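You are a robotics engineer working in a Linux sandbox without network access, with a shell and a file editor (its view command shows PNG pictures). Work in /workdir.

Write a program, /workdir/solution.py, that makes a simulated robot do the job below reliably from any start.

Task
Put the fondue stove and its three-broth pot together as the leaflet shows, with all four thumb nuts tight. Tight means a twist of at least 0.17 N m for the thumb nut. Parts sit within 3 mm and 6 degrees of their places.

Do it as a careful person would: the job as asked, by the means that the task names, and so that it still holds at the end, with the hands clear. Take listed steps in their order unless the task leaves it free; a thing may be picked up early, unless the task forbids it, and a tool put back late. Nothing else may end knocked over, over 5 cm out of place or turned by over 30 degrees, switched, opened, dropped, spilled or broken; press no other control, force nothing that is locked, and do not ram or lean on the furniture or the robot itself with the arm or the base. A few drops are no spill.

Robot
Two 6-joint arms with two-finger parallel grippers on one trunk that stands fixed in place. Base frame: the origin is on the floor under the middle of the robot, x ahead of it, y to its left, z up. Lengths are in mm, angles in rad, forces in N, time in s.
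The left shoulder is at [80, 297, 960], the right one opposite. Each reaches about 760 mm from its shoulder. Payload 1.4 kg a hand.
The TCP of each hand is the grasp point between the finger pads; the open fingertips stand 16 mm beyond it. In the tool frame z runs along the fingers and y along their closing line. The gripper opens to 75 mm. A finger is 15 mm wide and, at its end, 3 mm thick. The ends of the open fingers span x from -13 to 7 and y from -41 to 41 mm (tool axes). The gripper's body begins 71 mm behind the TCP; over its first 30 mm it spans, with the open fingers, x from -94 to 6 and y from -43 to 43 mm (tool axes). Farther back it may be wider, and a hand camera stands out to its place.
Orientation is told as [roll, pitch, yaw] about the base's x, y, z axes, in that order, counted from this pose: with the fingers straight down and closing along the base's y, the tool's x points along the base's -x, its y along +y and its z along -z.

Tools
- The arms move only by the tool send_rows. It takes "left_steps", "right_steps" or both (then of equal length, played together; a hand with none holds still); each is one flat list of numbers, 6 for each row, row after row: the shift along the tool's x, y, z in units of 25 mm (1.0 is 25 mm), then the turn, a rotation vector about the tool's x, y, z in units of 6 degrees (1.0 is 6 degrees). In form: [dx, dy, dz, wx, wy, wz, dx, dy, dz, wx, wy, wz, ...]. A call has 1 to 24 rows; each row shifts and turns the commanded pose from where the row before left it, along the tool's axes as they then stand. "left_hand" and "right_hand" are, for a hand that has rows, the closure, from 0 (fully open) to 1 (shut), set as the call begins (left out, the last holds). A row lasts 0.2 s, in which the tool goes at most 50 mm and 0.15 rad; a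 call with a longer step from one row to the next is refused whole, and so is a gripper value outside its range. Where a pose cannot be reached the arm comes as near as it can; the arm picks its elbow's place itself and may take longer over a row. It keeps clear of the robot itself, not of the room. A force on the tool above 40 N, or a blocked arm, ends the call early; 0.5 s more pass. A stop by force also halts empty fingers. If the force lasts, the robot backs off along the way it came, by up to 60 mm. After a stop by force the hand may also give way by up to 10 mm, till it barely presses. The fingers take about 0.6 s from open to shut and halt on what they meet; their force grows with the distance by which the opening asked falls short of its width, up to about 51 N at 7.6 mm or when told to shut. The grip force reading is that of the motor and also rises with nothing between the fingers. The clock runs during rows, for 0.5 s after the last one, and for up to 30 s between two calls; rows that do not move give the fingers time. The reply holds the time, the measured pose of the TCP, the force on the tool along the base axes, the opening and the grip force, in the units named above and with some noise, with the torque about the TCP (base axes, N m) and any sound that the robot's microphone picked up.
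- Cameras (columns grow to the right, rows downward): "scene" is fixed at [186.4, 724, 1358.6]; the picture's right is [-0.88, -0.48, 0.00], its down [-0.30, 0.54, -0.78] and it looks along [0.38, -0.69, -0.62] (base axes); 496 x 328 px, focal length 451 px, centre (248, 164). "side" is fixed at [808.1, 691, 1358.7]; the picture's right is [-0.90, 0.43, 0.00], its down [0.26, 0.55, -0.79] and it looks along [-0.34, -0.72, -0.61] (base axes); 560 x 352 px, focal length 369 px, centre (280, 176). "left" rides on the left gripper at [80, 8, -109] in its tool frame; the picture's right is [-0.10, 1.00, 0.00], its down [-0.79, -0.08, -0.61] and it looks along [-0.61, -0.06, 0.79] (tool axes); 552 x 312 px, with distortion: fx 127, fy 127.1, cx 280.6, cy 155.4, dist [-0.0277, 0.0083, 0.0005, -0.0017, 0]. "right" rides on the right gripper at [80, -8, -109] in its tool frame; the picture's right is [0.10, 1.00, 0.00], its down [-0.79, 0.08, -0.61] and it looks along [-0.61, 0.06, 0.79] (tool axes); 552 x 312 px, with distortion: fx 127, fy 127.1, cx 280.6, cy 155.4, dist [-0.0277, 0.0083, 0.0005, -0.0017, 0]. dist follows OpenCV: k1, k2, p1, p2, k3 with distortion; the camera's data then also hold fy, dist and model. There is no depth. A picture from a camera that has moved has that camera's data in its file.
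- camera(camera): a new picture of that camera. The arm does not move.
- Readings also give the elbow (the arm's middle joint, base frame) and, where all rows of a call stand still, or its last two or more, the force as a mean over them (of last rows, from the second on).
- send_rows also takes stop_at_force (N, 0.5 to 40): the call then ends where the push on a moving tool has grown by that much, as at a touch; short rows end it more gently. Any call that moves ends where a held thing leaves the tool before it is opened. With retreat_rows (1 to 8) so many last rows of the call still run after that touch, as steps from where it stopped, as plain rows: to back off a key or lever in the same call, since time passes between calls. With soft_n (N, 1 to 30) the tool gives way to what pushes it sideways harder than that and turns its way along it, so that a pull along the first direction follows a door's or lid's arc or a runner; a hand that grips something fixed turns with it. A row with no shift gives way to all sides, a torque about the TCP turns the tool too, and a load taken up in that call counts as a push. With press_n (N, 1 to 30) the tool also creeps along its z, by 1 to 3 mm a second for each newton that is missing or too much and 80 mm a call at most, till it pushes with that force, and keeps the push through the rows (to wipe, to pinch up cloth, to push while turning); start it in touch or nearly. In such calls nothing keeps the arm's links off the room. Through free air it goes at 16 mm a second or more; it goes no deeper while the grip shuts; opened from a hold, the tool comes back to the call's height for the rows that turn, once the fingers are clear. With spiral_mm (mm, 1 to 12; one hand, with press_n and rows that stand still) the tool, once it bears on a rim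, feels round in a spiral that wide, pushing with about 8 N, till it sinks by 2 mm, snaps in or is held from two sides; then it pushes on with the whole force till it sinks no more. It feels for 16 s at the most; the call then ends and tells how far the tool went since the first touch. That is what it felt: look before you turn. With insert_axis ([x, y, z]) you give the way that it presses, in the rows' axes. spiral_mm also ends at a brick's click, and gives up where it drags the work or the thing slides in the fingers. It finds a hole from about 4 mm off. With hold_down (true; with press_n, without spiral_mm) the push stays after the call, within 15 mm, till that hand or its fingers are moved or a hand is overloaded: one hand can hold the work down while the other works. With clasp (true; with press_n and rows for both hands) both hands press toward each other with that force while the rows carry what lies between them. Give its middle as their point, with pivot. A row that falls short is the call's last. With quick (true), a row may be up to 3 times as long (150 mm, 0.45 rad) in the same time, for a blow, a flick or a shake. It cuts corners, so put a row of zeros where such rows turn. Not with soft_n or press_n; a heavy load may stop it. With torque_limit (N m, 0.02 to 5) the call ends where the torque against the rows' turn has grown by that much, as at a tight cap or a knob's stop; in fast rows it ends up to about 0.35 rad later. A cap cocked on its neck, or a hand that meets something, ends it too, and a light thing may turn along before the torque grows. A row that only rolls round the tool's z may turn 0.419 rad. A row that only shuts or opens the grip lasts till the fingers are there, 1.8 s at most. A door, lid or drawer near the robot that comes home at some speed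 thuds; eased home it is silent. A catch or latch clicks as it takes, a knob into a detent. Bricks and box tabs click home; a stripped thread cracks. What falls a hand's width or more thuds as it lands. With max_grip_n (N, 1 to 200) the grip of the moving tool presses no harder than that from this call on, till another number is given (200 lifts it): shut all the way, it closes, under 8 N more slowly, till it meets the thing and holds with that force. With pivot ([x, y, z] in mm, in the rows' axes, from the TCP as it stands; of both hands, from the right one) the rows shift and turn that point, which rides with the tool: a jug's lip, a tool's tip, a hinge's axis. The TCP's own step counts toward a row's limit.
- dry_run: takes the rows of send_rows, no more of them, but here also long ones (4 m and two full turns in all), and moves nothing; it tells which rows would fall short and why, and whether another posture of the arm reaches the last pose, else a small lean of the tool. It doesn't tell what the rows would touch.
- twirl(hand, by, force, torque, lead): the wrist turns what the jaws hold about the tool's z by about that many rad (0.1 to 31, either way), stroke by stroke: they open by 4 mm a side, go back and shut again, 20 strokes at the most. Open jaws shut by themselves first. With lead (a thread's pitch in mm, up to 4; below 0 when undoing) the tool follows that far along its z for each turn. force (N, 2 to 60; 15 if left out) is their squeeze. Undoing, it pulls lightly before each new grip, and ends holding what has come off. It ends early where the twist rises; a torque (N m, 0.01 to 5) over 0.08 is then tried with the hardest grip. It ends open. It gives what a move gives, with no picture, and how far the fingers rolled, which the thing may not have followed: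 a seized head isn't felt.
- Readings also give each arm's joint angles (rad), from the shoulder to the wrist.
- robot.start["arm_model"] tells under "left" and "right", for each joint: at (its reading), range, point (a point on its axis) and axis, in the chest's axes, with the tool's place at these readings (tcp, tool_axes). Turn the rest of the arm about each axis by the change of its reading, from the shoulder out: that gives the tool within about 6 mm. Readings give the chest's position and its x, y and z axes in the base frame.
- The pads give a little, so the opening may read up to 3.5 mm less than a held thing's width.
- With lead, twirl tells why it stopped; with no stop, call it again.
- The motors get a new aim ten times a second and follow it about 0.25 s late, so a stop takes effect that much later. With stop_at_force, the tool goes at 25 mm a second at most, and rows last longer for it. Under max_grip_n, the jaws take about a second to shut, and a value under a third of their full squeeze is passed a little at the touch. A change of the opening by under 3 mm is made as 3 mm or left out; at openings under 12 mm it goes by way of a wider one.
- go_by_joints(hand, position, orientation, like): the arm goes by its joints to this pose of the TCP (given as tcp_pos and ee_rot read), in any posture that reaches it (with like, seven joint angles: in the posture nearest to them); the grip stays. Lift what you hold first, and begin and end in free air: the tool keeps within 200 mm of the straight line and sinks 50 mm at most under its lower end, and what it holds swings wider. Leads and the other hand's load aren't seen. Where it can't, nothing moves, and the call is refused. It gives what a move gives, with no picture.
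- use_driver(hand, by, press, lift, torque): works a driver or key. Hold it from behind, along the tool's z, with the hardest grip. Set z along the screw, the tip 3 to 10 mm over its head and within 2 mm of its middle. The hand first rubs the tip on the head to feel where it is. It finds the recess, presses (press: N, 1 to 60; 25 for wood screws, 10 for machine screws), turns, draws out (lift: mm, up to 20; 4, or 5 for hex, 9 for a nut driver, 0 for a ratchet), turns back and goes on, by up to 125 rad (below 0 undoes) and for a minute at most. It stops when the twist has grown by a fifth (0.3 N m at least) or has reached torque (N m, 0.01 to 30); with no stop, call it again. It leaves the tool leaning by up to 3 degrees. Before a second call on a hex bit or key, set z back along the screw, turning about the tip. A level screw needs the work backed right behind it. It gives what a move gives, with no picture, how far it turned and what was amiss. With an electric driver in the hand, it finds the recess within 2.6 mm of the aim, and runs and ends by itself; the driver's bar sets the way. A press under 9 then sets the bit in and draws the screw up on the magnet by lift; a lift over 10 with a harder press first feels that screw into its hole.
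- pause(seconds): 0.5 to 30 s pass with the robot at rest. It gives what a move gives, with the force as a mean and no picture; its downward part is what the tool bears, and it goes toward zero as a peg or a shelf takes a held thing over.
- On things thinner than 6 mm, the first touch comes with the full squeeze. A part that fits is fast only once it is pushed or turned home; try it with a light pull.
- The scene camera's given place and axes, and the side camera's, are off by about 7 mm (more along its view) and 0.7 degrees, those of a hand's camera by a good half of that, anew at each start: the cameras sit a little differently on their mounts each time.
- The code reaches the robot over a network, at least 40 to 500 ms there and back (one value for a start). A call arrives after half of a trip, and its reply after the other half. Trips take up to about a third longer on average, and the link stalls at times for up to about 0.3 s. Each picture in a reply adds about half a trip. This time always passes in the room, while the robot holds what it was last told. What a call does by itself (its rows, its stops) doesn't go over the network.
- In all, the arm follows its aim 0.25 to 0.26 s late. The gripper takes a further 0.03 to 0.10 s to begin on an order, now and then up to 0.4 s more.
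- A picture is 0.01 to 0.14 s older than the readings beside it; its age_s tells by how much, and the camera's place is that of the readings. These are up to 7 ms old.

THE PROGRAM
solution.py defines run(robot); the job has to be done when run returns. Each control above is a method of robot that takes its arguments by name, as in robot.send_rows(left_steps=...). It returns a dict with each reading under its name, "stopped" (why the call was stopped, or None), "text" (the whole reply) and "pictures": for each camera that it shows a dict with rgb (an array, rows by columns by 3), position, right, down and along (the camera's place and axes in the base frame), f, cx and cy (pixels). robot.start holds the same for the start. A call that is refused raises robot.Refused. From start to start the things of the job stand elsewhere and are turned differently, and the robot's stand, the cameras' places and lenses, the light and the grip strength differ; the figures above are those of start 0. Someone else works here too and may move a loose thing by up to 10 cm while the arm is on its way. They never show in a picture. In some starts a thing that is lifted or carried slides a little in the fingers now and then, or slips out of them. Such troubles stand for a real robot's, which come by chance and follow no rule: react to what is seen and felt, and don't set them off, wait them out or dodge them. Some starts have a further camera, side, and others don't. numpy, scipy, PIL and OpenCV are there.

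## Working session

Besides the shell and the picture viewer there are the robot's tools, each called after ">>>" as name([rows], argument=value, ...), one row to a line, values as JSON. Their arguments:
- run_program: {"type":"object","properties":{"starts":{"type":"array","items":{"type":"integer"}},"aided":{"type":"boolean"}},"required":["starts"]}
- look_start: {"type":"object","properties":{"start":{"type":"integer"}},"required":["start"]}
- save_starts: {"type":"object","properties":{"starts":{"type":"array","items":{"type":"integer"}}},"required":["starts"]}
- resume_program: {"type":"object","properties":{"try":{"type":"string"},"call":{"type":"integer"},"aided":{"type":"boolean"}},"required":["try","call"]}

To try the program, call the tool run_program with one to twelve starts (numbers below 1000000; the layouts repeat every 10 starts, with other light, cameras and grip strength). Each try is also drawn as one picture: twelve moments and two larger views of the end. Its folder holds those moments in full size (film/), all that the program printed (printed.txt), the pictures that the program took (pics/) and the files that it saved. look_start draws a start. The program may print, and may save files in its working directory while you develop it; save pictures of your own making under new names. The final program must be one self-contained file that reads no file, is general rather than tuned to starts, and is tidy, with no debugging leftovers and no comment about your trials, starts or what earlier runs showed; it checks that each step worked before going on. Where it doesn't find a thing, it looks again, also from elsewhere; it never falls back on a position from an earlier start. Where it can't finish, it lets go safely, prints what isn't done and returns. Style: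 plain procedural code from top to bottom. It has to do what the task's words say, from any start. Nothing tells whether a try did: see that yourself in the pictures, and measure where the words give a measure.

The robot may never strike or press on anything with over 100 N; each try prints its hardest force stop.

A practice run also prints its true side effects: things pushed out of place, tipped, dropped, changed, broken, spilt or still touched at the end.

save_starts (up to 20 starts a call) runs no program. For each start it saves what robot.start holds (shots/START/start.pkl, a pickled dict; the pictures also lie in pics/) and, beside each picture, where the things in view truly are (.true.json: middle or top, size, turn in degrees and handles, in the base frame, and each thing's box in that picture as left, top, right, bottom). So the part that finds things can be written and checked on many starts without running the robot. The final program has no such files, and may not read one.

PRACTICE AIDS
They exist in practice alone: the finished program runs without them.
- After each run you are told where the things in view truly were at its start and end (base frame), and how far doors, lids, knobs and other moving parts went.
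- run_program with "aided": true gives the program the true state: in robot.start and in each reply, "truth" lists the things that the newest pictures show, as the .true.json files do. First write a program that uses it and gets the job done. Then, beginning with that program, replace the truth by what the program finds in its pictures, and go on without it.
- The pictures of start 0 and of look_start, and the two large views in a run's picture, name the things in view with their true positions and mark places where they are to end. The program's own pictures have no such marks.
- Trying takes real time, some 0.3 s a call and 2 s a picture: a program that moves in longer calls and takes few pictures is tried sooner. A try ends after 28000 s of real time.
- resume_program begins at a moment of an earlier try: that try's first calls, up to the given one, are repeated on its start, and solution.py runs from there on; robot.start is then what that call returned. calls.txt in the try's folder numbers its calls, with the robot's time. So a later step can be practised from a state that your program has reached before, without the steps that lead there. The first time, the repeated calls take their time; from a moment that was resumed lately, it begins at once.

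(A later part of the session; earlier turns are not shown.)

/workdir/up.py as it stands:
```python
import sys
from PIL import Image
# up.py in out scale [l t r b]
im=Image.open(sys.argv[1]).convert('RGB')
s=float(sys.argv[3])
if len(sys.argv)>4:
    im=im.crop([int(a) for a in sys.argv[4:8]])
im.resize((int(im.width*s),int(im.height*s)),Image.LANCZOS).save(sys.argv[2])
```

View /workdir/v/a.png

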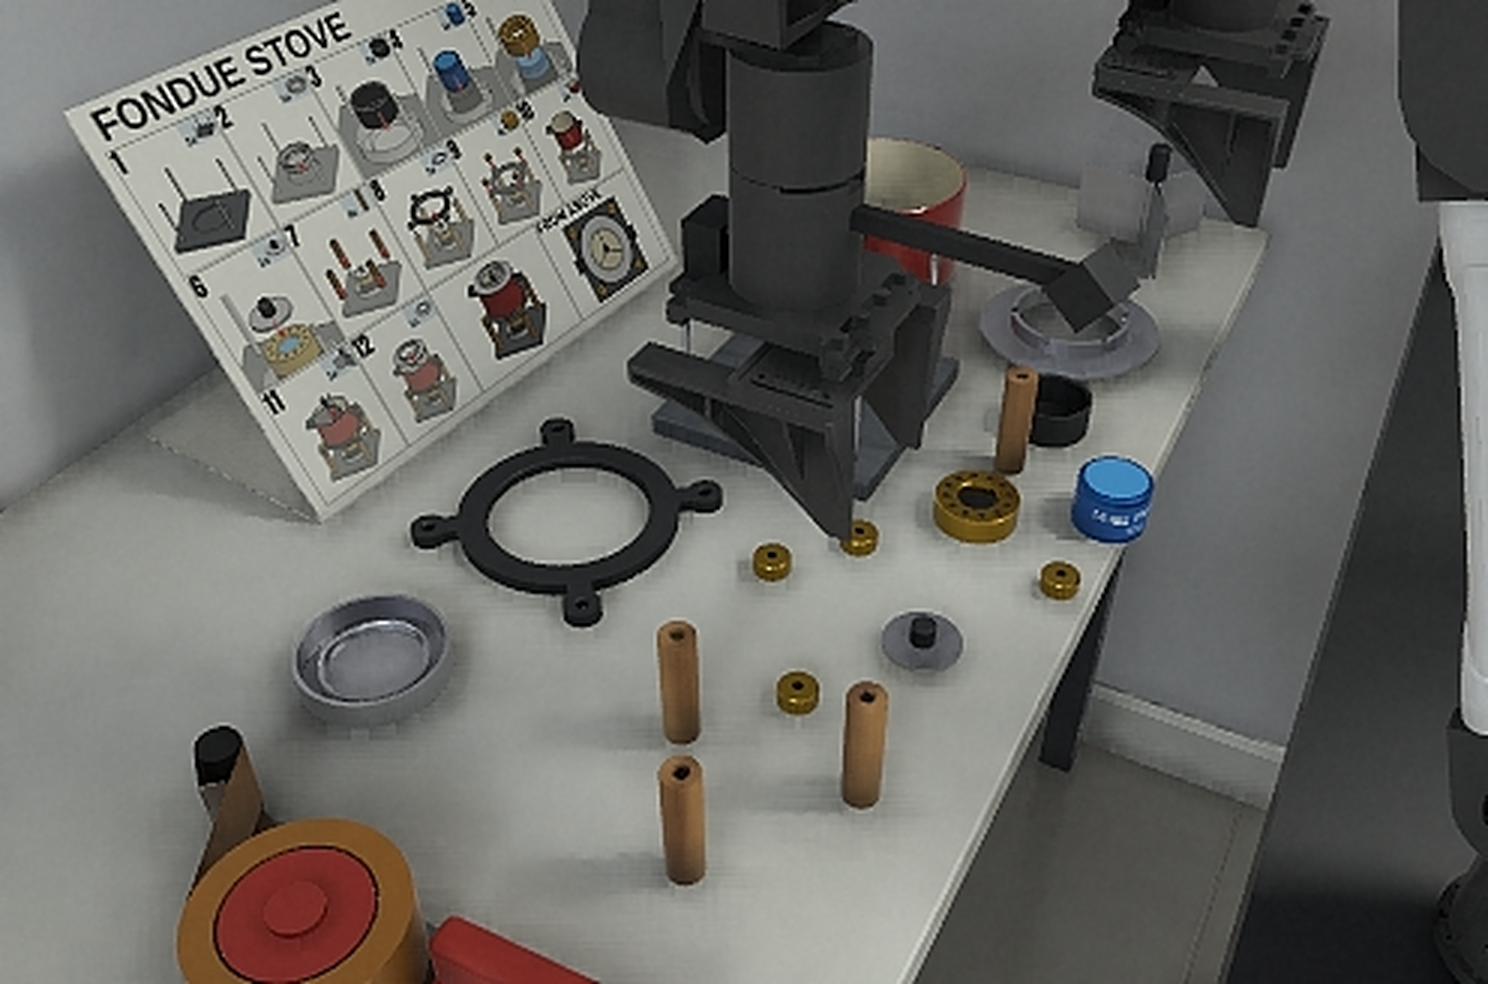

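View /workdir/v/m.png

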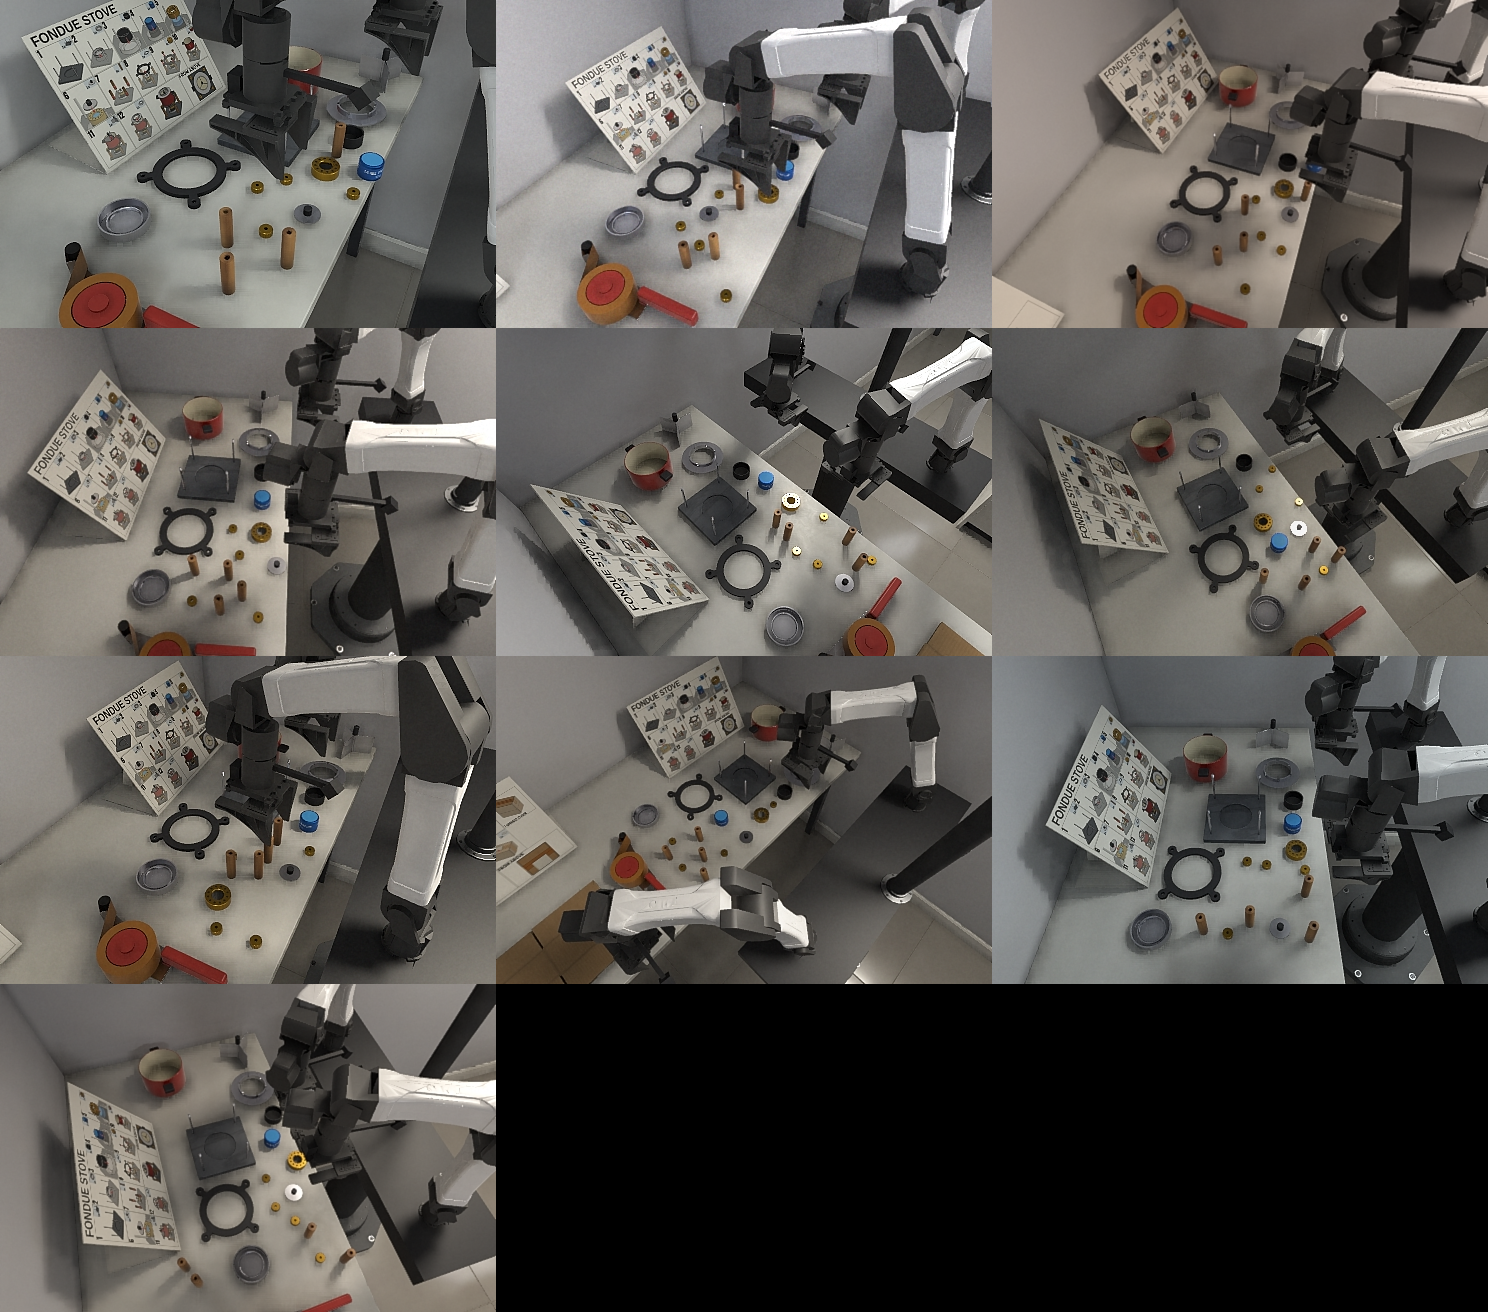

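```bash
cd /workdir; python3 - <<'E'
import json,glob,pickle,numpy as np
for i in range(20):
    s=pickle.load(open(f'shots/{i}/start.pkl','rb'))
    P=s['pictures']
    print(i,list(P), P['scene']['position'],P['scene']['f'],P['left']['f'],P['left']['cx'],P['left']['cy'],P['left']['dist'],P['left']['rgb'].shape,s['chest position'],s['left_tcp_pos'],s['right_tcp_pos'])
for i in range(11):
    T={}
    for f in glob.glob(f'shots/{i}/pics/*.true.json'):
        for t in json.load(open(f))['things']:
            T[(t['name'],tuple(t.get('centre',t.get('top',[]))))]=t
    print('---',i)
    for k in sorted(T):
        t=T[k]; print('  ',t['name'],t['centre'],t['size'],t['yaw'],{a:b for a,b in t.items() if a not in('name','centre','size','yaw','box','tilt','foot_top_z')})
E
```

```text
0 ['scene', 'right', 'left', 'side'] [ 186.4  724.  1358.6] 450.6 127.0 280.6 155.4 [-0.0277  0.0083  0.0005 -0.0017  0.    ] (312, 552, 3) [0.0, -0.1, 960.1] [372.4, 252.8, 960.0] [267.3, -59.6, 994.3]
1 ['scene', 'right', 'left', 'side'] [ 207.2  733.3 1426.1] 340.0 127.0 280.6 155.4 [-0.0277  0.0083  0.0005 -0.0017  0.    ] (312, 552, 3) [-0.1, 0.3, 960.0] [360.0, 265.5, 959.6] [272.1, -40.1, 960.0]
2 ['scene', 'right', 'left', 'side'] [ 427.1  669.5 1545.5] 324.4 127.0 280.6 155.4 [-0.0277  0.0083  0.0005 -0.0017  0.    ] (312, 552, 3) [0.0, 0.1, 960.1] [344.2, 196.9, 959.7] [267.1, -64.1, 1011.9]
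3 ['scene', 'right', 'left', 'side'] [ 462.7  600.7 1551.3] 336.1 127.0 280.6 155.4 [-0.0277  0.0083  0.0005 -0.0017  0.    ] (312, 552, 3) [-0.2, -0.0, 959.9] [334.5, 214.0, 959.7] [317.7, -107.0, 989.9]
4 ['scene', 'right', 'left', 'side'] [ 912.6  343.5 1623. ] 324.6 127.0 280.6 155.4 [-0.0277  0.0083  0.0005 -0.0017  0.    ] (312, 552, 3) [-0.2, -0.1, 960.0] [351.8, 182.9, 959.6] [320.3, -98.5, 960.1]
5 ['scene', 'right', 'left', 'side'] [ 783.1  355.6 1644.1] 319.4 127.0 280.6 155.4 [-0.0277  0.0083  0.0005 -0.0017  0.    ] (312, 552, 3) [-0.2, 0.1, 960.1] [354.6, 174.2, 960.1] [317.7, -104.9, 960.6]
6 ['scene', 'right', 'left', 'side'] [ 155.   677.5 1417.1] 359.6 127.0 280.6 155.4 [-0.0277  0.0083  0.0005 -0.0017  0.    ] (312, 552, 3) [0.1, -0.1, 960.0] [320.3, 235.4, 959.5] [324.7, -78.6, 960.5]
7 ['scene', 'right', 'left', 'side'] [  71.   492.9 1711.8] 307.0 127.0 280.6 155.4 [-0.0277  0.0083  0.0005 -0.0017  0.    ] (312, 552, 3) [-0.1, -0.0, 960.0] [279.2, 573.0, 960.4] [326.4, -79.5, 960.2]
8 ['scene', 'right', 'left', 'side'] [ 560.3  618.1 1564.5] 352.7 127.0 280.6 155.4 [-0.0277  0.0083  0.0005 -0.0017  0.    ] (312, 552, 3) [-0.1, 0.1, 959.9] [321.7, 233.0, 959.5] [315.9, -109.9, 960.3]
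9 ['scene', 'right', 'left', 'side'] [ 581.7  447.7 1710.4] 355.2 127.0 280.6 155.4 [-0.0277  0.0083  0.0005 -0.0017  0.    ] (312, 552, 3) [0.2, -0.1, 959.9] [295.4, 160.5, 1025.3] [268.4, -61.0, 959.6]
10 ['scene', 'right', 'left', 'side'] [ 836.   623.2 1939.4] 450.6 127.0 280.6 155.4 [-0.0277  0.0083  0.0005 -0.0017  0.    ] (312, 552, 3) [0.2, 0.1, 960.1] [338.5, 270.2, 994.8] [271.0, -50.0, 1002.0]
11 ['scene', 'right', 'left', 'side'] [ 230.8  649.9 1657.4] 377.0 127.0 280.6 155.4 [-0.0277  0.0083  0.0005 -0.0017  0.    ] (312, 552, 3) [0.1, 0.1, 959.9] [204.2, 515.9, 958.6] [269.6, -41.0, 960.6]
12 ['scene', 'right', 'left', 'side'] [  38.5 1212.7 1953.2] 450.6 127.0 280.6 155.4 [-0.0277  0.0083  0.0005 -0.0017  0.    ] (312, 552, 3) [-0.0, -0.2, 960.1] [336.3, 210.7, 980.2] [323.0, -88.7, 960.4]
13 ['scene', 'right', 'left', 'side'] [-151.7 1197.1 1772.6] 450.6 127.0 280.6 155.4 [-0.0277  0.0083  0.0005 -0.0017  0.    ] (312, 552, 3) [0.1, 0.1, 960.1] [337.6, 205.4, 960.0] [320.3, -94.3, 960.1]
14 ['scene', 'right', 'left', 'side'] [ 681.9  865.2 1751.9] 450.6 127.0 280.6 155.4 [-0.0277  0.0083  0.0005 -0.0017  0.    ] (312, 552, 3) [-0.0, 0.0, 960.0] [287.4, 170.1, 1020.7] [318.7, -100.5, 960.4]
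15 ['scene', 'right', 'left', 'side'] [ 797.3  438.5 1572.5] 324.3 127.0 280.6 155.4 [-0.0277  0.0083  0.0005 -0.0017  0.    ] (312, 552, 3) [-0.0, -0.1, 959.8] [305.4, 135.4, 989.2] [315.5, -110.5, 960.1]
16 ['scene', 'right', 'left', 'side'] [ 789.5  859.7 1726.4] 450.6 127.0 280.6 155.4 [-0.0277  0.0083  0.0005 -0.0017  0.    ] (312, 552, 3) [0.0, 0.0, 960.0] [336.5, 281.8, 959.5] [267.6, -65.2, 1004.2]
17 ['scene', 'right', 'left', 'side'] [ 386.   748.9 1407.7] 367.5 127.0 280.6 155.4 [-0.0277  0.0083  0.0005 -0.0017  0.    ] (312, 552, 3) [0.1, 0.1, 960.0] [313.3, 242.9, 1027.1] [285.2, -418.3, 954.5]
18 ['scene', 'right', 'left', 'side'] [-112.6 1252.1 1775.5] 450.6 127.0 280.6 155.4 [-0.0277  0.0083  0.0005 -0.0017  0.    ] (312, 552, 3) [-0.2, -0.1, 960.0] [323.8, 230.1, 959.5] [323.1, -85.2, 960.3]
19 ['scene', 'right', 'left', 'side'] [  68.6  693.4 1424.4] 439.2 127.0 280.6 155.4 [-0.0277  0.0083  0.0005 -0.0017  0.    ] (312, 552, 3) [0.0, 0.1, 959.8] [292.0, 161.9, 980.3] [322.2, -87.4, 960.3]
--- 0
   black burner cup [381.0, -110.0, 754.0] [58.0, 58.0, 28.0] -90.0 {}
   black support ring [637.0, 149.0, 745.0] [159.0, 159.0, 10.0] 84.0 {}
   blue fuel tin [309.0, -24.0, 759.0] [50.0, 50.0, 38.0] 147.0 {}
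   brass flame cover [391.0, 14.0, 749.0] [58.0, 58.0, 19.0] -92.0 {}
   red enamel pot [590.0, -267.0, 785.0] [200.0, 140.0, 90.0] -89.0 {}
   snuffer lid [375.0, 148.0, 751.0] [50.0, 50.0, 22.0] -119.0 {}
   splash guard [407.0, -236.0, 751.0] [144.0, 144.0, 23.0] -97.0 {}
   steel drip dish [661.0, 322.0, 750.0] [94.0, 94.0, 20.0] 44.0 {}
   three-way divider [410.0, -416.0, 788.0] [114.0, 99.0, 96.0] -95.0 {}
   thumb nut [424.0, 223.0, 746.0] [25.0, 25.0, 13.0] -33.0 {}
   thumb nut [450.0, 79.0, 746.0] [25.0, 25.0, 13.0] -178.0 {}
   thumb nut [490.0, 128.0, 746.0] [25.0, 25.0, 13.0] 77.0 {}
   wooden leg [362.0, 268.0, 780.0] [22.0, 22.0, 80.0] 123.0 {}
   wooden leg [390.0, -49.0, 780.0] [22.0, 22.0, 80.0] -88.0 {}
   wooden leg [423.0, 356.0, 780.0] [22.0, 22.0, 80.0] -14.0 {}
   wooden leg [473.0, 276.0, 780.0] [22.0, 22.0, 80.0] 106.0 {}
--- 1
   black burner cup [435.0, -58.0, 754.0] [58.0, 58.0, 28.0] -85.0 {}
   black support ring [686.0, 198.0, 745.0] [159.0, 159.0, 10.0] -79.0 {}
   blue fuel tin [414.0, 35.0, 759.0] [50.0, 50.0, 38.0] -111.0 {}
   brass flame cover [425.0, 131.0, 749.0] [58.0, 58.0, 19.0] -98.0 {}
   red enamel pot [641.0, -247.0, 785.0] [200.0, 140.0, 90.0] -90.0 {}
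   snuffer lid [535.0, 259.0, 751.0] [50.0, 50.0, 22.0] 82.0 {}
   splash guard [449.0, -195.0, 751.0] [144.0, 144.0, 23.0] -94.0 {}
   steel drip dish [706.0, 379.0, 750.0] [94.0, 94.0, 20.0] -95.0 {}
   three-way divider [398.0, -353.0, 788.0] [114.0, 99.0, 96.0] 18.0 {}
   thumb nut [390.0, 435.0, 746.0] [25.0, 25.0, 13.0] -101.0 {}
   thumb nut [506.0, 353.0, 746.0] [25.0, 25.0, 13.0] 13.0 {}
   thumb nut [577.0, 326.0, 746.0] [25.0, 25.0, 13.0] 120.0 {}
   wooden leg [459.0, 360.0, 780.0] [22.0, 22.0, 80.0] -118.0 {}
   wooden leg [475.0, 202.0, 780.0] [22.0, 22.0, 80.0] -37.0 {}
   wooden leg [506.0, 407.0, 780.0] [22.0, 22.0, 80.0] 105.0 {}
   wooden leg [516.0, 141.0, 780.0] [22.0, 22.0, 80.0] -1.0 {}
--- 2
   black burner cup [495.0, 14.0, 754.0] [58.0, 58.0, 28.0] 86.0 {}
   black support ring [699.0, 201.0, 745.0] [159.0, 159.0, 10.0] -90.0 {}
   blue fuel tin [414.0, -11.0, 759.0] [50.0, 50.0, 38.0] 9.0 {}
   brass flame cover [481.0, 112.0, 749.0] [58.0, 58.0, 19.0] -90.0 {}
   red enamel pot [755.0, -246.0, 785.0] [200.0, 140.0, 90.0] -83.0 {}
   snuffer lid [443.0, 188.0, 751.0] [50.0, 50.0, 22.0] 104.0 {}
   splash guard [546.0, -207.0, 751.0] [144.0, 144.0, 23.0] -100.0 {}
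   steel drip dish [714.0, 367.0, 750.0] [94.0, 94.0, 20.0] -32.0 {}
   three-way divider [588.0, -380.0, 788.0] [114.0, 99.0, 96.0] 109.0 {}
   thumb nut [438.0, 300.0, 746.0] [25.0, 25.0, 13.0] -87.0 {}
   thumb nut [495.0, 426.0, 746.0] [25.0, 25.0, 13.0] -32.0 {}
   thumb nut [499.0, 279.0, 746.0] [25.0, 25.0, 13.0] -75.0 {}
   wooden leg [418.0, 120.0, 780.0] [22.0, 22.0, 80.0] -118.0 {}
   wooden leg [534.0, 327.0, 780.0] [22.0, 22.0, 80.0] 111.0 {}
   wooden leg [567.0, 223.0, 780.0] [22.0, 22.0, 80.0] 97.0 {}
   wooden leg [582.0, 383.0, 780.0] [22.0, 22.0, 80.0] -51.0 {}
--- 3
   black burner cup [485.0, -135.0, 754.0] [58.0, 58.0, 28.0] -72.0 {}
   black support ring [685.0, 101.0, 745.0] [159.0, 159.0, 10.0] -85.0 {}
   blue fuel tin [479.0, -19.0, 759.0] [50.0, 50.0, 38.0] 108.0 {}
   brass flame cover [474.0, 89.0, 749.0] [58.0, 58.0, 19.0] 136.0 {}
   red enamel pot [714.0, -343.0, 785.0] [200.0, 140.0, 90.0] -70.0 {}
   snuffer lid [426.0, 185.0, 751.0] [50.0, 50.0, 22.0] -15.0 {}
   splash guard [509.0, -286.0, 751.0] [144.0, 144.0, 23.0] -86.0 {}
   steel drip dish [734.0, 280.0, 750.0] [94.0, 94.0, 20.0] 174.0 {}
   three-way divider [510.0, -443.0, 788.0] [114.0, 99.0, 96.0] -1.0 {}
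   thumb nut [463.0, 325.0, 746.0] [25.0, 25.0, 13.0] 8.0 {}
   thumb nut [526.0, 165.0, 746.0] [25.0, 25.0, 13.0] 173.0 {}
   thumb nut [555.0, 83.0, 746.0] [25.0, 25.0, 13.0] -26.0 {}
   wooden leg [507.0, 279.0, 780.0] [22.0, 22.0, 80.0] -25.0 {}
   wooden leg [547.0, 229.0, 780.0] [22.0, 22.0, 80.0] 160.0 {}
   wooden leg [556.0, 318.0, 780.0] [22.0, 22.0, 80.0] 57.0 {}
   wooden leg [636.0, 224.0, 780.0] [22.0, 22.0, 80.0] -152.0 {}
--- 4
   black burner cup [446.0, -154.0, 754.0] [58.0, 58.0, 28.0] 151.0 {}
   black support ring [678.0, 98.0, 745.0] [159.0, 159.0, 10.0] -81.0 {}
   blue fuel tin [418.0, -66.0, 759.0] [50.0, 50.0, 38.0] -93.0 {}
   brass flame cover [417.0, 43.0, 749.0] [58.0, 58.0, 19.0] 143.0 {}
   red enamel pot [666.0, -356.0, 785.0] [200.0, 140.0, 90.0] 96.0 {}
   snuffer lid [507.0, 316.0, 751.0] [50.0, 50.0, 22.0] -3.0 {}
   splash guard [497.0, -296.0, 751.0] [144.0, 144.0, 23.0] -89.0 {}
   steel drip dish [709.0, 278.0, 750.0] [94.0, 94.0, 20.0] -140.0 {}
   three-way divider [468.0, -453.0, 788.0] [114.0, 99.0, 96.0] 88.0 {}
   thumb nut [384.0, 149.0, 746.0] [25.0, 25.0, 13.0] -81.0 {}
   thumb nut [400.0, 332.0, 746.0] [25.0, 25.0, 13.0] 149.0 {}
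   thumb nut [531.0, 165.0, 746.0] [25.0, 25.0, 13.0] -5.0 {}
   wooden leg [403.0, 246.0, 780.0] [22.0, 22.0, 80.0] -168.0 {}
   wooden leg [447.0, 313.0, 780.0] [22.0, 22.0, 80.0] -31.0 {}
   wooden leg [509.0, 64.0, 780.0] [22.0, 22.0, 80.0] 66.0 {}
   wooden leg [518.0, 115.0, 780.0] [22.0, 22.0, 80.0] -93.0 {}
--- 5
   black burner cup [442.0, -219.0, 754.0] [58.0, 58.0, 28.0] 155.0 {}
   black support ring [662.0, 46.0, 745.0] [159.0, 159.0, 10.0] -90.0 {}
   blue fuel tin [501.0, 93.0, 759.0] [50.0, 50.0, 38.0] 24.0 {}
   brass flame cover [504.0, 9.0, 749.0] [58.0, 58.0, 19.0] -103.0 {}
   red enamel pot [682.0, -437.0, 785.0] [200.0, 140.0, 90.0] 92.0 {}
   snuffer lid [416.0, 78.0, 751.0] [50.0, 50.0, 22.0] -92.0 {}
   splash guard [507.0, -363.0, 751.0] [144.0, 144.0, 23.0] 4.0 {}
   steel drip dish [635.0, 243.0, 750.0] [94.0, 94.0, 20.0] -175.0 {}
   three-way divider [494.0, -532.0, 788.0] [114.0, 99.0, 96.0] -87.0 {}
   thumb nut [363.0, 2.0, 746.0] [25.0, 25.0, 13.0] 66.0 {}
   thumb nut [368.0, -152.0, 746.0] [25.0, 25.0, 13.0] -163.0 {}
   thumb nut [430.0, 223.0, 746.0] [25.0, 25.0, 13.0] -164.0 {}
   wooden leg [381.0, 212.0, 780.0] [22.0, 22.0, 80.0] -160.0 {}
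   wooden leg [421.0, 155.0, 780.0] [22.0, 22.0, 80.0] -40.0 {}
   wooden leg [511.0, 230.0, 780.0] [22.0, 22.0, 80.0] -72.0 {}
   wooden leg [597.0, 161.0, 780.0] [22.0, 22.0, 80.0] 16.0 {}
--- 6
   black burner cup [347.0, -124.0, 754.0] [58.0, 58.0, 28.0] -80.0 {}
   black support ring [598.0, 145.0, 745.0] [159.0, 159.0, 10.0] -88.0 {}
   blue fuel tin [325.0, -11.0, 759.0] [50.0, 50.0, 38.0] -124.0 {}
   brass flame cover [423.0, 300.0, 749.0] [58.0, 58.0, 19.0] 11.0 {}
   red enamel pot [583.0, -242.0, 785.0] [200.0, 140.0, 90.0] -3.0 {}
   snuffer lid [309.0, 161.0, 751.0] [50.0, 50.0, 22.0] -79.0 {}
   splash guard [362.0, -246.0, 751.0] [144.0, 144.0, 23.0] -90.0 {}
   steel drip dish [577.0, 315.0, 750.0] [94.0, 94.0, 20.0] 117.0 {}
   three-way divider [305.0, -435.0, 788.0] [114.0, 99.0, 96.0] 104.0 {}
   thumb nut [303.0, 356.0, 746.0] [25.0, 25.0, 13.0] -45.0 {}
   thumb nut [388.0, 367.0, 746.0] [25.0, 25.0, 13.0] 45.0 {}
   thumb nut [455.0, 178.0, 746.0] [25.0, 25.0, 13.0] 86.0 {}
   wooden leg [372.0, 201.0, 780.0] [22.0, 22.0, 80.0] 23.0 {}
   wooden leg [373.0, 147.0, 780.0] [22.0, 22.0, 80.0] 142.0 {}
   wooden leg [376.0, 83.0, 780.0] [22.0, 22.0, 80.0] 104.0 {}
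   wooden leg [429.0, 228.0, 780.0] [22.0, 22.0, 80.0] -112.0 {}
--- 7
   black burner cup [441.0, -103.0, 754.0] [58.0, 58.0, 28.0] -94.0 {}
   black support ring [683.0, 143.0, 745.0] [159.0, 159.0, 10.0] -96.0 {}
   blue fuel tin [531.0, 147.0, 759.0] [50.0, 50.0, 38.0] 105.0 {}
   brass flame cover [438.0, 32.0, 749.0] [58.0, 58.0, 19.0] 7.0 {}
   red enamel pot [717.0, -310.0, 785.0] [200.0, 140.0, 90.0] -91.0 {}
   snuffer lid [417.0, 135.0, 751.0] [50.0, 50.0, 22.0] -75.0 {}
   splash guard [459.0, -232.0, 751.0] [144.0, 144.0, 23.0] -85.0 {}
   steel drip dish [742.0, 328.0, 750.0] [94.0, 94.0, 20.0] 112.0 {}
   three-way divider [463.0, -397.0, 788.0] [114.0, 99.0, 96.0] -88.0 {}
   thumb nut [429.0, 232.0, 746.0] [25.0, 25.0, 13.0] 4.0 {}
   thumb nut [492.0, 366.0, 746.0] [25.0, 25.0, 13.0] -151.0 {}
   thumb nut [593.0, 327.0, 746.0] [25.0, 25.0, 13.0] 103.0 {}
   wooden leg [406.0, 338.0, 780.0] [22.0, 22.0, 80.0] 118.0 {}
   wooden leg [462.0, 295.0, 780.0] [22.0, 22.0, 80.0] -140.0 {}
   wooden leg [529.0, 253.0, 780.0] [22.0, 22.0, 80.0] -50.0 {}
   wooden leg [553.0, 372.0, 780.0] [22.0, 22.0, 80.0] 166.0 {}
--- 8
   black burner cup [428.0, -116.0, 754.0] [58.0, 58.0, 28.0] 69.0 {}
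   black support ring [708.0, 137.0, 745.0] [159.0, 159.0, 10.0] 178.0 {}
   blue fuel tin [437.0, -22.0, 759.0] [50.0, 50.0, 38.0] 110.0 {}
   brass flame cover [431.0, 62.0, 749.0] [58.0, 58.0, 19.0] -90.0 {}
   red enamel pot [705.0, -261.0, 785.0] [200.0, 140.0, 90.0] -89.0 {}
   snuffer lid [483.0, 282.0, 751.0] [50.0, 50.0, 22.0] -47.0 {}
   splash guard [471.0, -245.0, 751.0] [144.0, 144.0, 23.0] -90.0 {}
   steel drip dish [786.0, 295.0, 750.0] [94.0, 94.0, 20.0] 12.0 {}
   three-way divider [500.0, -401.0, 788.0] [114.0, 99.0, 96.0] -62.0 {}
   thumb nut [411.0, 123.0, 746.0] [25.0, 25.0, 13.0] 95.0 {}
   thumb nut [512.0, 109.0, 746.0] [25.0, 25.0, 13.0] -42.0 {}
   thumb nut [606.0, 299.0, 746.0] [25.0, 25.0, 13.0] 69.0 {}
   wooden leg [416.0, 304.0, 780.0] [22.0, 22.0, 80.0] -163.0 {}
   wooden leg [417.0, 190.0, 780.0] [22.0, 22.0, 80.0] 123.0 {}
   wooden leg [555.0, 271.0, 780.0] [22.0, 22.0, 80.0] -43.0 {}
   wooden leg [664.0, 292.0, 780.0] [22.0, 22.0, 80.0] -82.0 {}
--- 9
   black burner cup [307.0, -159.0, 754.0] [58.0, 58.0, 28.0] -10.0 {}
   black support ring [536.0, 98.0, 745.0] [159.0, 159.0, 10.0] -97.0 {}
   blue fuel tin [342.0, -75.0, 759.0] [50.0, 50.0, 38.0] -82.0 {}
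   brass flame cover [293.0, 15.0, 749.0] [58.0, 58.0, 19.0] 154.0 {}
   red enamel pot [612.0, -405.0, 785.0] [200.0, 140.0, 90.0] -85.0 {}
   snuffer lid [338.0, 107.0, 751.0] [50.0, 50.0, 22.0] -111.0 {}
   splash guard [337.0, -289.0, 751.0] [144.0, 144.0, 23.0] -88.0 {}
   steel drip dish [515.0, 261.0, 750.0] [94.0, 94.0, 20.0] -164.0 {}
   three-way divider [355.0, -451.0, 788.0] [114.0, 99.0, 96.0] -107.0 {}
   thumb nut [338.0, 299.0, 746.0] [25.0, 25.0, 13.0] 158.0 {}
   thumb nut [400.0, 41.0, 746.0] [25.0, 25.0, 13.0] 27.0 {}
   thumb nut [403.0, 133.0, 746.0] [25.0, 25.0, 13.0] -153.0 {}
   wooden leg [280.0, 321.0, 780.0] [22.0, 22.0, 80.0] 148.0 {}
   wooden leg [345.0, 232.0, 780.0] [22.0, 22.0, 80.0] -97.0 {}
   wooden leg [656.0, 265.0, 780.0] [22.0, 22.0, 80.0] -107.0 {}
   wooden leg [678.0, 219.0, 780.0] [22.0, 22.0, 80.0] -113.0 {}
--- 10
   black burner cup [381.0, -110.0, 754.0] [58.0, 58.0, 28.0] -90.0 {}
   black support ring [637.0, 149.0, 745.0] [159.0, 159.0, 10.0] 84.0 {}
   blue fuel tin [309.0, -24.0, 759.0] [50.0, 50.0, 38.0] 147.0 {}
   brass flame cover [391.0, 14.0, 749.0] [58.0, 58.0, 19.0] -92.0 {}
   red enamel pot [590.0, -267.0, 785.0] [200.0, 140.0, 90.0] -89.0 {}
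   snuffer lid [375.0, 148.0, 751.0] [50.0, 50.0, 22.0] -119.0 {}
   splash guard [407.0, -236.0, 751.0] [144.0, 144.0, 23.0] -97.0 {}
   steel drip dish [661.0, 322.0, 750.0] [94.0, 94.0, 20.0] 44.0 {}
   three-way divider [410.0, -416.0, 788.0] [114.0, 99.0, 96.0] -95.0 {}
   thumb nut [424.0, 223.0, 746.0] [25.0, 25.0, 13.0] -33.0 {}
   thumb nut [450.0, 79.0, 746.0] [25.0, 25.0, 13.0] -178.0 {}
   thumb nut [490.0, 128.0, 746.0] [25.0, 25.0, 13.0] 77.0 {}
   wooden leg [362.0, 268.0, 780.0] [22.0, 22.0, 80.0] 123.0 {}
   wooden leg [390.0, -49.0, 780.0] [22.0, 22.0, 80.0] -88.0 {}
   wooden leg [423.0, 356.0, 780.0] [22.0, 22.0, 80.0] -14.0 {}
   wooden leg [473.0, 276.0, 780.0] [22.0, 22.0, 80.0] 106.0 {}
```

>>> look_start(start=8)

```text
t: 0.0
left_tcp_pos: [321.7, 233.0, 959.5]
left_ee_rot: [0.005, -0.011, -0.007]
left_ft_force: [-1.3, 0.4, -0.8]
left_moment: [-0.01, -0.03, -0.01]
left_gripper_width: 74.9
left_grasp_force: 0.1
left_joint angles: [0.222, 0.15, 0.0, 1.742, 1.239, 1.578, 0.213]
left_elbow: [118.0, 286.9, 1221.0]
right_tcp_pos: [315.9, -109.9, 960.3]
right_ee_rot: [0.01, -0.004, 0.009]
right_ft_force: [-0.3, -0.9, -0.3]
right_moment: [0.04, -0.01, 0.02]
right_gripper_width: 74.9
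right_grasp_force: 0.1
right_joint angles: [0.564, 0.312, 0.0, 1.539, 1.281, 1.564, 0.555]
right_elbow: [146.0, -246.0, 1211.1]
chest position: [-0.1, 0.1, 959.9]
chest axes: [[1.0, 0.0, 0.0], [0.0, 1.0, 0.0], [0.0, 0.0, 1.0]]
pictures: runs/002_start8/pics/000_scene.png, runs/002_start8/pics/000_right.png, runs/002_start8/pics/000_left.png, runs/002_start8/pics/000_side.png
```

```bash
cd /workdir; ls runs runs/*; python3 up.py runs/002_start8/pics/000_scene.png v/a.png 2.5;  python3 up.py shots/8/pics/000_right.png v/b.png 2.5; python3 -c "
import torch" ; python3 -c "import mujoco"; pip list 2>/dev/null; which gcc g++ cc
```

```text
runs:
002_start8

runs/002_start8:
picsTraceback (most recent call last):
  File "<string>", line 2, in <module>
    import torch
ModuleNotFoundError: No module named 'torch'
which: no gcc in (/usr/local/sbin:/usr/local/bin:/usr/sbin:/usr/bin:/sbin:/bin)
which: no g++ in (/usr/local/sbin:/usr/local/bin:/usr/sbin:/usr/bin:/sbin:/bin)
which: no cc in (/usr/local/sbin:/usr/local/bin:/usr/sbin:/usr/bin:/sbin:/bin)
```

View /workdir/v/a.png

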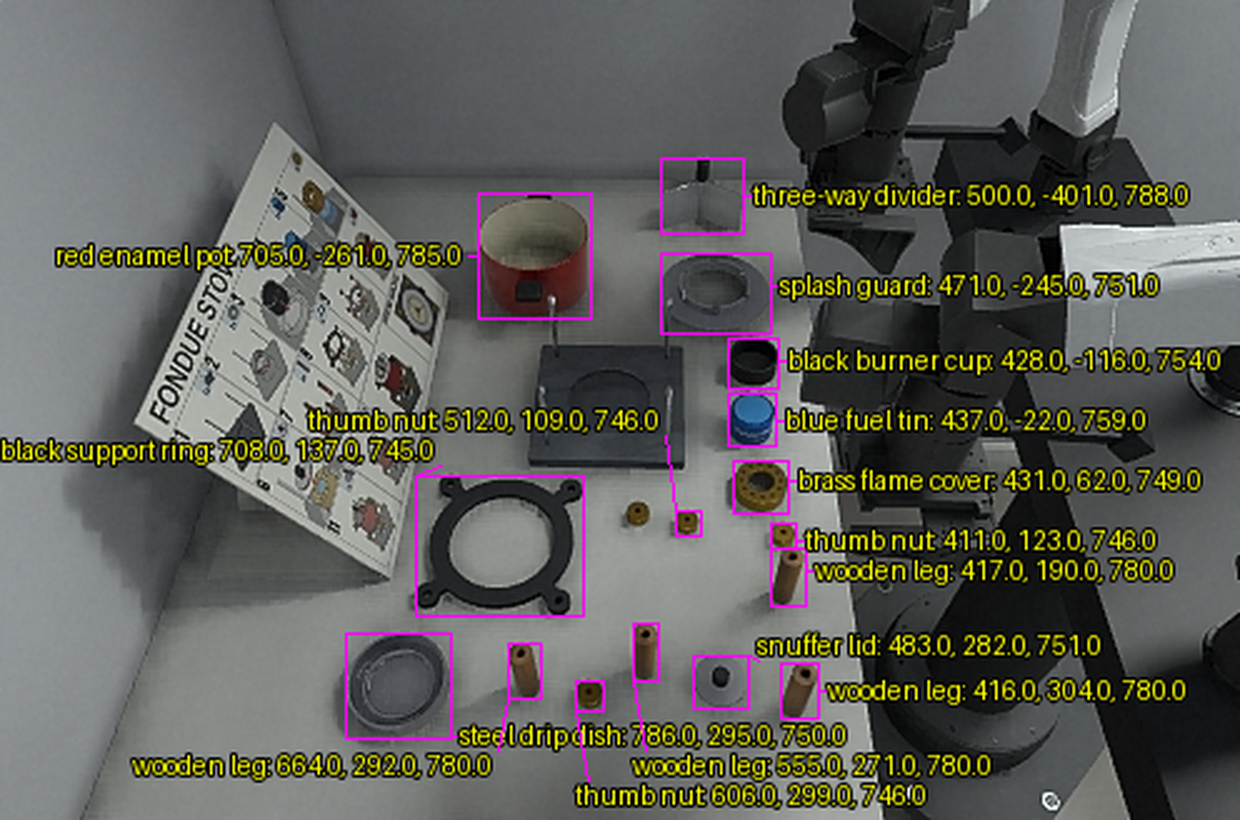

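View /workdir/v/b.png

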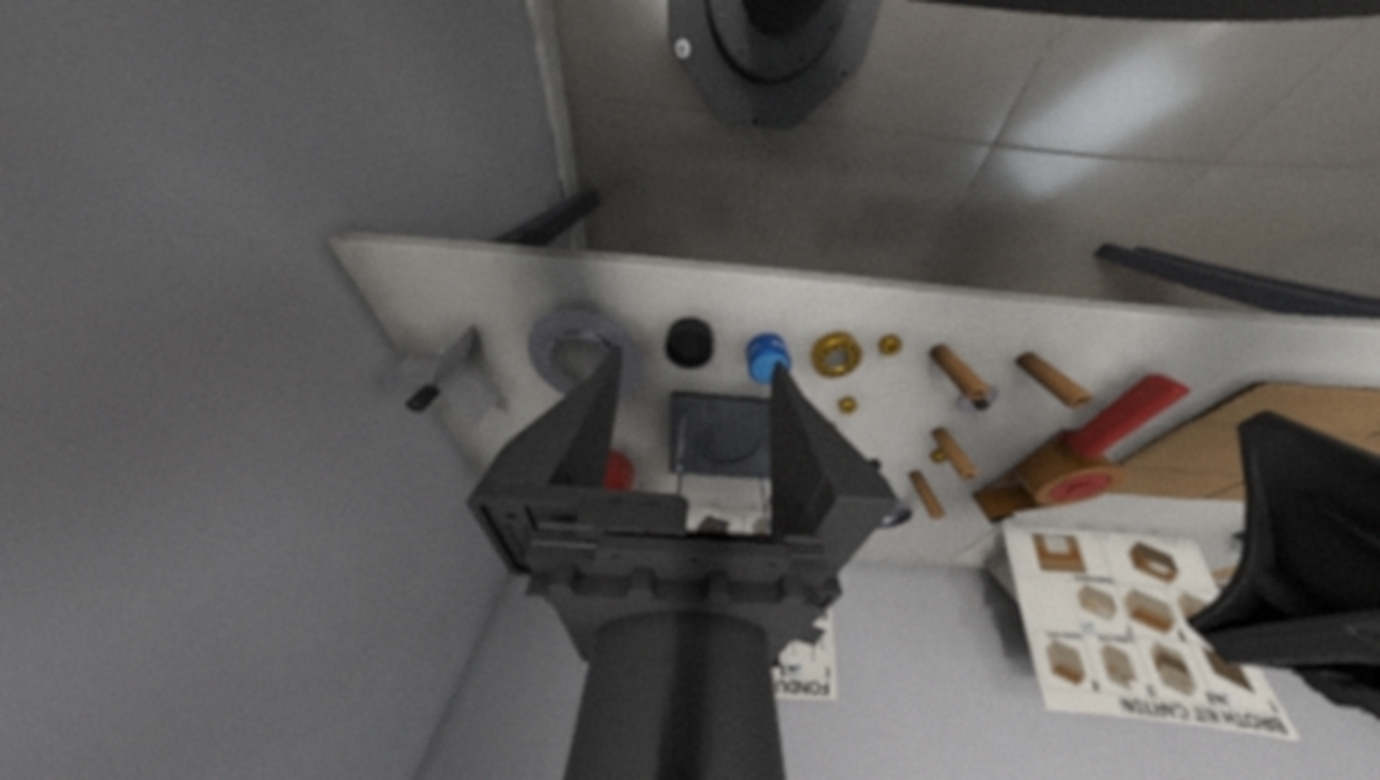

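```bash
cd /workdir; cat > kin.py <<'E'
import numpy as np
from scipy.spatial.transform import Rotation as Rot
R0=np.diag([-1.,1.,-1.])
def rotv(v): return Rot.from_rotvec(v).as_matrix()
def rpy2R(e): return Rot.from_euler('xyz',e).as_matrix()@R0
def R2rpy(R): return Rot.from_matrix(R@R0).as_euler('xyz')
J=[0,1,3,4,5,6]
def make_arm(start,h):
    m=start['arm_model'][h]
    A=np.array(start['chest axes']).T; c=np.array(start['chest position'])
    ax=np.array(m['axis'])[J]; ax/=np.linalg.norm(ax,axis=1)[:,None]
    U,_,Vt=np.linalg.svd(np.array(m['tool_axes']).T)
    return dict(at=np.array(m['at'])[J],lo=np.array(m['range'])[J,0],hi=np.array(m['range'])[J,1],
      pt=np.array(m['point'])[J]+[0,0,960],ax=ax,p=np.array(m['tcp'])+[0,0,960],R=U@Vt)
def fk(a,q,jac=False):
    R=np.eye(3);t=np.zeros(3);P=[];W=[]
    for i in range(6):
        P.append(R@a['pt'][i]+t);W.append(R@a['ax'][i])
        Ri=rotv(a['ax'][i]*(q[i]-a['at'][i]))
        t=t+R@(a['pt'][i]-Ri@a['pt'][i]);R=R@Ri
    p=R@a['p']+t;Rt=R@a['R']
    if jac:
        P=np.array(P);W=np.array(W)
        return p,Rt,np.vstack([np.cross(W,p-P).T,W.T]),P
    return p,Rt
def ik(a,p,R,q0,n=60):
    q=np.array(q0,float)
    for _ in range(n):
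        pp,RR,Jm,_=fk(a,q,True)
        e=np.r_[p-pp,200*Rot.from_matrix(R@RR.T).as_rotvec()]
        if np.linalg.norm(e)<0.01: break
        Jm=Jm*np.array([1,1,1,200,200,200])[:,None]
        d=np.linalg.solve(Jm.T@Jm+100*np.eye(6),Jm.T@e)
        d*=min(1,0.3/np.abs(d).max())
        q=np.clip(q+d,a['lo'],a['hi'])
    return q,np.linalg.norm(e)
E
python3 - <<'E'
from kin import *
import pickle
np.set_printoptions(precision=3,suppress=True,linewidth=150)
s=pickle.load(open('shots/0/start.pkl','rb'))
for h in ('left','right'):
    a=make_arm(s,h)
    p,R,Jm,P=fk(a,np.zeros(6),True);print(h,p,'\n',R,'\n',P,'\n',Jm[3:].T)
    p,R,Jm,P=fk(a,np.array([0,0,np.pi/2,np.pi/2,np.pi/2,0]),True);print(h,p,'\n',R,'\n',P,'\n',Jm[3:].T)
a=make_arm(s,'right')
for z in (750,860,950):
  for r in (450,500,550,600,650,700,750):
    for t in range(0,90,5):
        R=rpy2R([0,-np.radians(t),0])
        q,e=ik(a,np.array([60+r,-300,z]),R,a['at'])
        if e<0.5: print(z,r,t,q);break
E
```

```text
left [  64.035  133.659 1542.986] 
 [[ 1.  0. -0.]
 [-0. -0. -1.]
 [-0.  1. -0.]] 
 [[  60.     300.     919.1  ]
 [  79.997  299.934  960.   ]
 [  80.015  299.972 1224.03 ]
 [  20.043  299.958 1469.03 ]
 [ -19.494  300.042 1543.015]
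 [  20.067  264.714 1543.021]] 
 [[ 0.  0. -1.]
 [ 0.  1.  0.]
 [ 0.  1.  0.]
 [ 0.  1.  0.]
 [-1.  0.  0.]
 [ 0.  1.  0.]]
left [ 280.987  299.995 1043.653] 
 [[-1. -0. -0.]
 [-0.  1. -0.]
 [ 0. -0. -1.]] 
 [[  60.     300.     919.1  ]
 [  79.997  299.934  960.   ]
 [  80.015  299.972 1224.03 ]
 [ 325.014  299.943 1284.003]
 [ 364.551  300.023 1210.017]
 [ 324.983  300.029 1174.698]] 
 [[ 0.  0. -1.]
 [ 0.  1.  0.]
 [ 0.  1.  0.]
 [ 0.  1.  0.]
 [ 1.  0. -0.]
 [ 0.  0.  1.]]
right [  64.034 -133.677 1543.073] 
 [[ 1. -0.  0.]
 [-0.  0.  1.]
 [-0. -1.  0.]] 
 [[  60.    -300.     919.1  ]
 [  80.014 -299.931  960.   ]
 [  79.944 -299.971 1223.99 ]
 [  19.934 -300.029 1469.065]
 [ -19.556 -300.03  1543.057]
 [  19.956 -264.718 1543.077]] 
 [[ 0.  0.  1.]
 [ 0.  1.  0.]
 [ 0.  1.  0.]
 [ 0.  1. -0.]
 [ 1. -0. -0.]
 [ 0.  1.  0.]]
right [ 280.917 -300.057 1043.657] 
 [[-1.  0. -0.]
 [ 0.  1. -0.]
 [ 0. -0. -1.]] 
 [[  60.    -300.     919.1  ]
 [  80.014 -299.931  960.   ]
 [  79.944 -299.971 1223.99 ]
 [ 325.019 -300.037 1284.   ]
 [ 364.509 -300.04  1210.009]
 [ 324.997 -300.06  1174.698]] 
 [[ 0.  0.  1.]
 [ 0.  1.  0.]
 [ 0.  1.  0.]
 [ 0.  1.  0.]
 [-1.  0.  0.]
 [-0. -0. -1.]]
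750 450 0 [0.    1.114 1.045 0.982 1.571 0.   ]
750 500 5 [0.    1.292 0.677 1.086 1.571 0.   ]
750 550 15 [0.    1.371 0.514 0.994 1.571 0.   ]
750 600 30 [0.    1.272 0.768 0.577 1.571 0.   ]
750 650 40 [0.    1.405 0.571 0.468 1.571 0.   ]
750 700 55 [0.    1.485 0.561 0.136 1.571 0.   ]
750 750 80 [ 0.     1.802  0.266 -0.323  1.571  0.   ]
860 450 0 [0.    0.998 0.825 1.319 1.571 0.   ]
860 500 10 [0.    1.056 0.698 1.213 1.571 0.   ]
860 550 20 [0.    1.127 0.574 1.091 1.571 0.   ]
860 600 30 [0.    1.239 0.397 0.982 1.571 0.   ]
860 650 45 [0.    1.134 0.72  0.503 1.571 0.   ]
860 700 55 [0.    1.329 0.44  0.413 1.571 0.   ]
860 750 75 [ 0.     1.4    0.571 -0.138  1.571  0.   ]
950 450 10 [0.    0.768 0.867 1.333 1.571 0.   ]
950 500 15 [0.    1.083 0.278 1.519 1.571 0.   ]
950 550 30 [0.    0.862 0.757 0.999 1.571 0.   ]
950 600 40 [0.    0.925 0.713 0.805 1.571 0.   ]
950 650 50 [0.    1.022 0.628 0.619 1.571 0.   ]
950 700 60 [0.    1.231 0.339 0.525 1.571 0.   ]
950 750 80 [ 0.     1.232  0.629 -0.116  1.571  0.   ]
```

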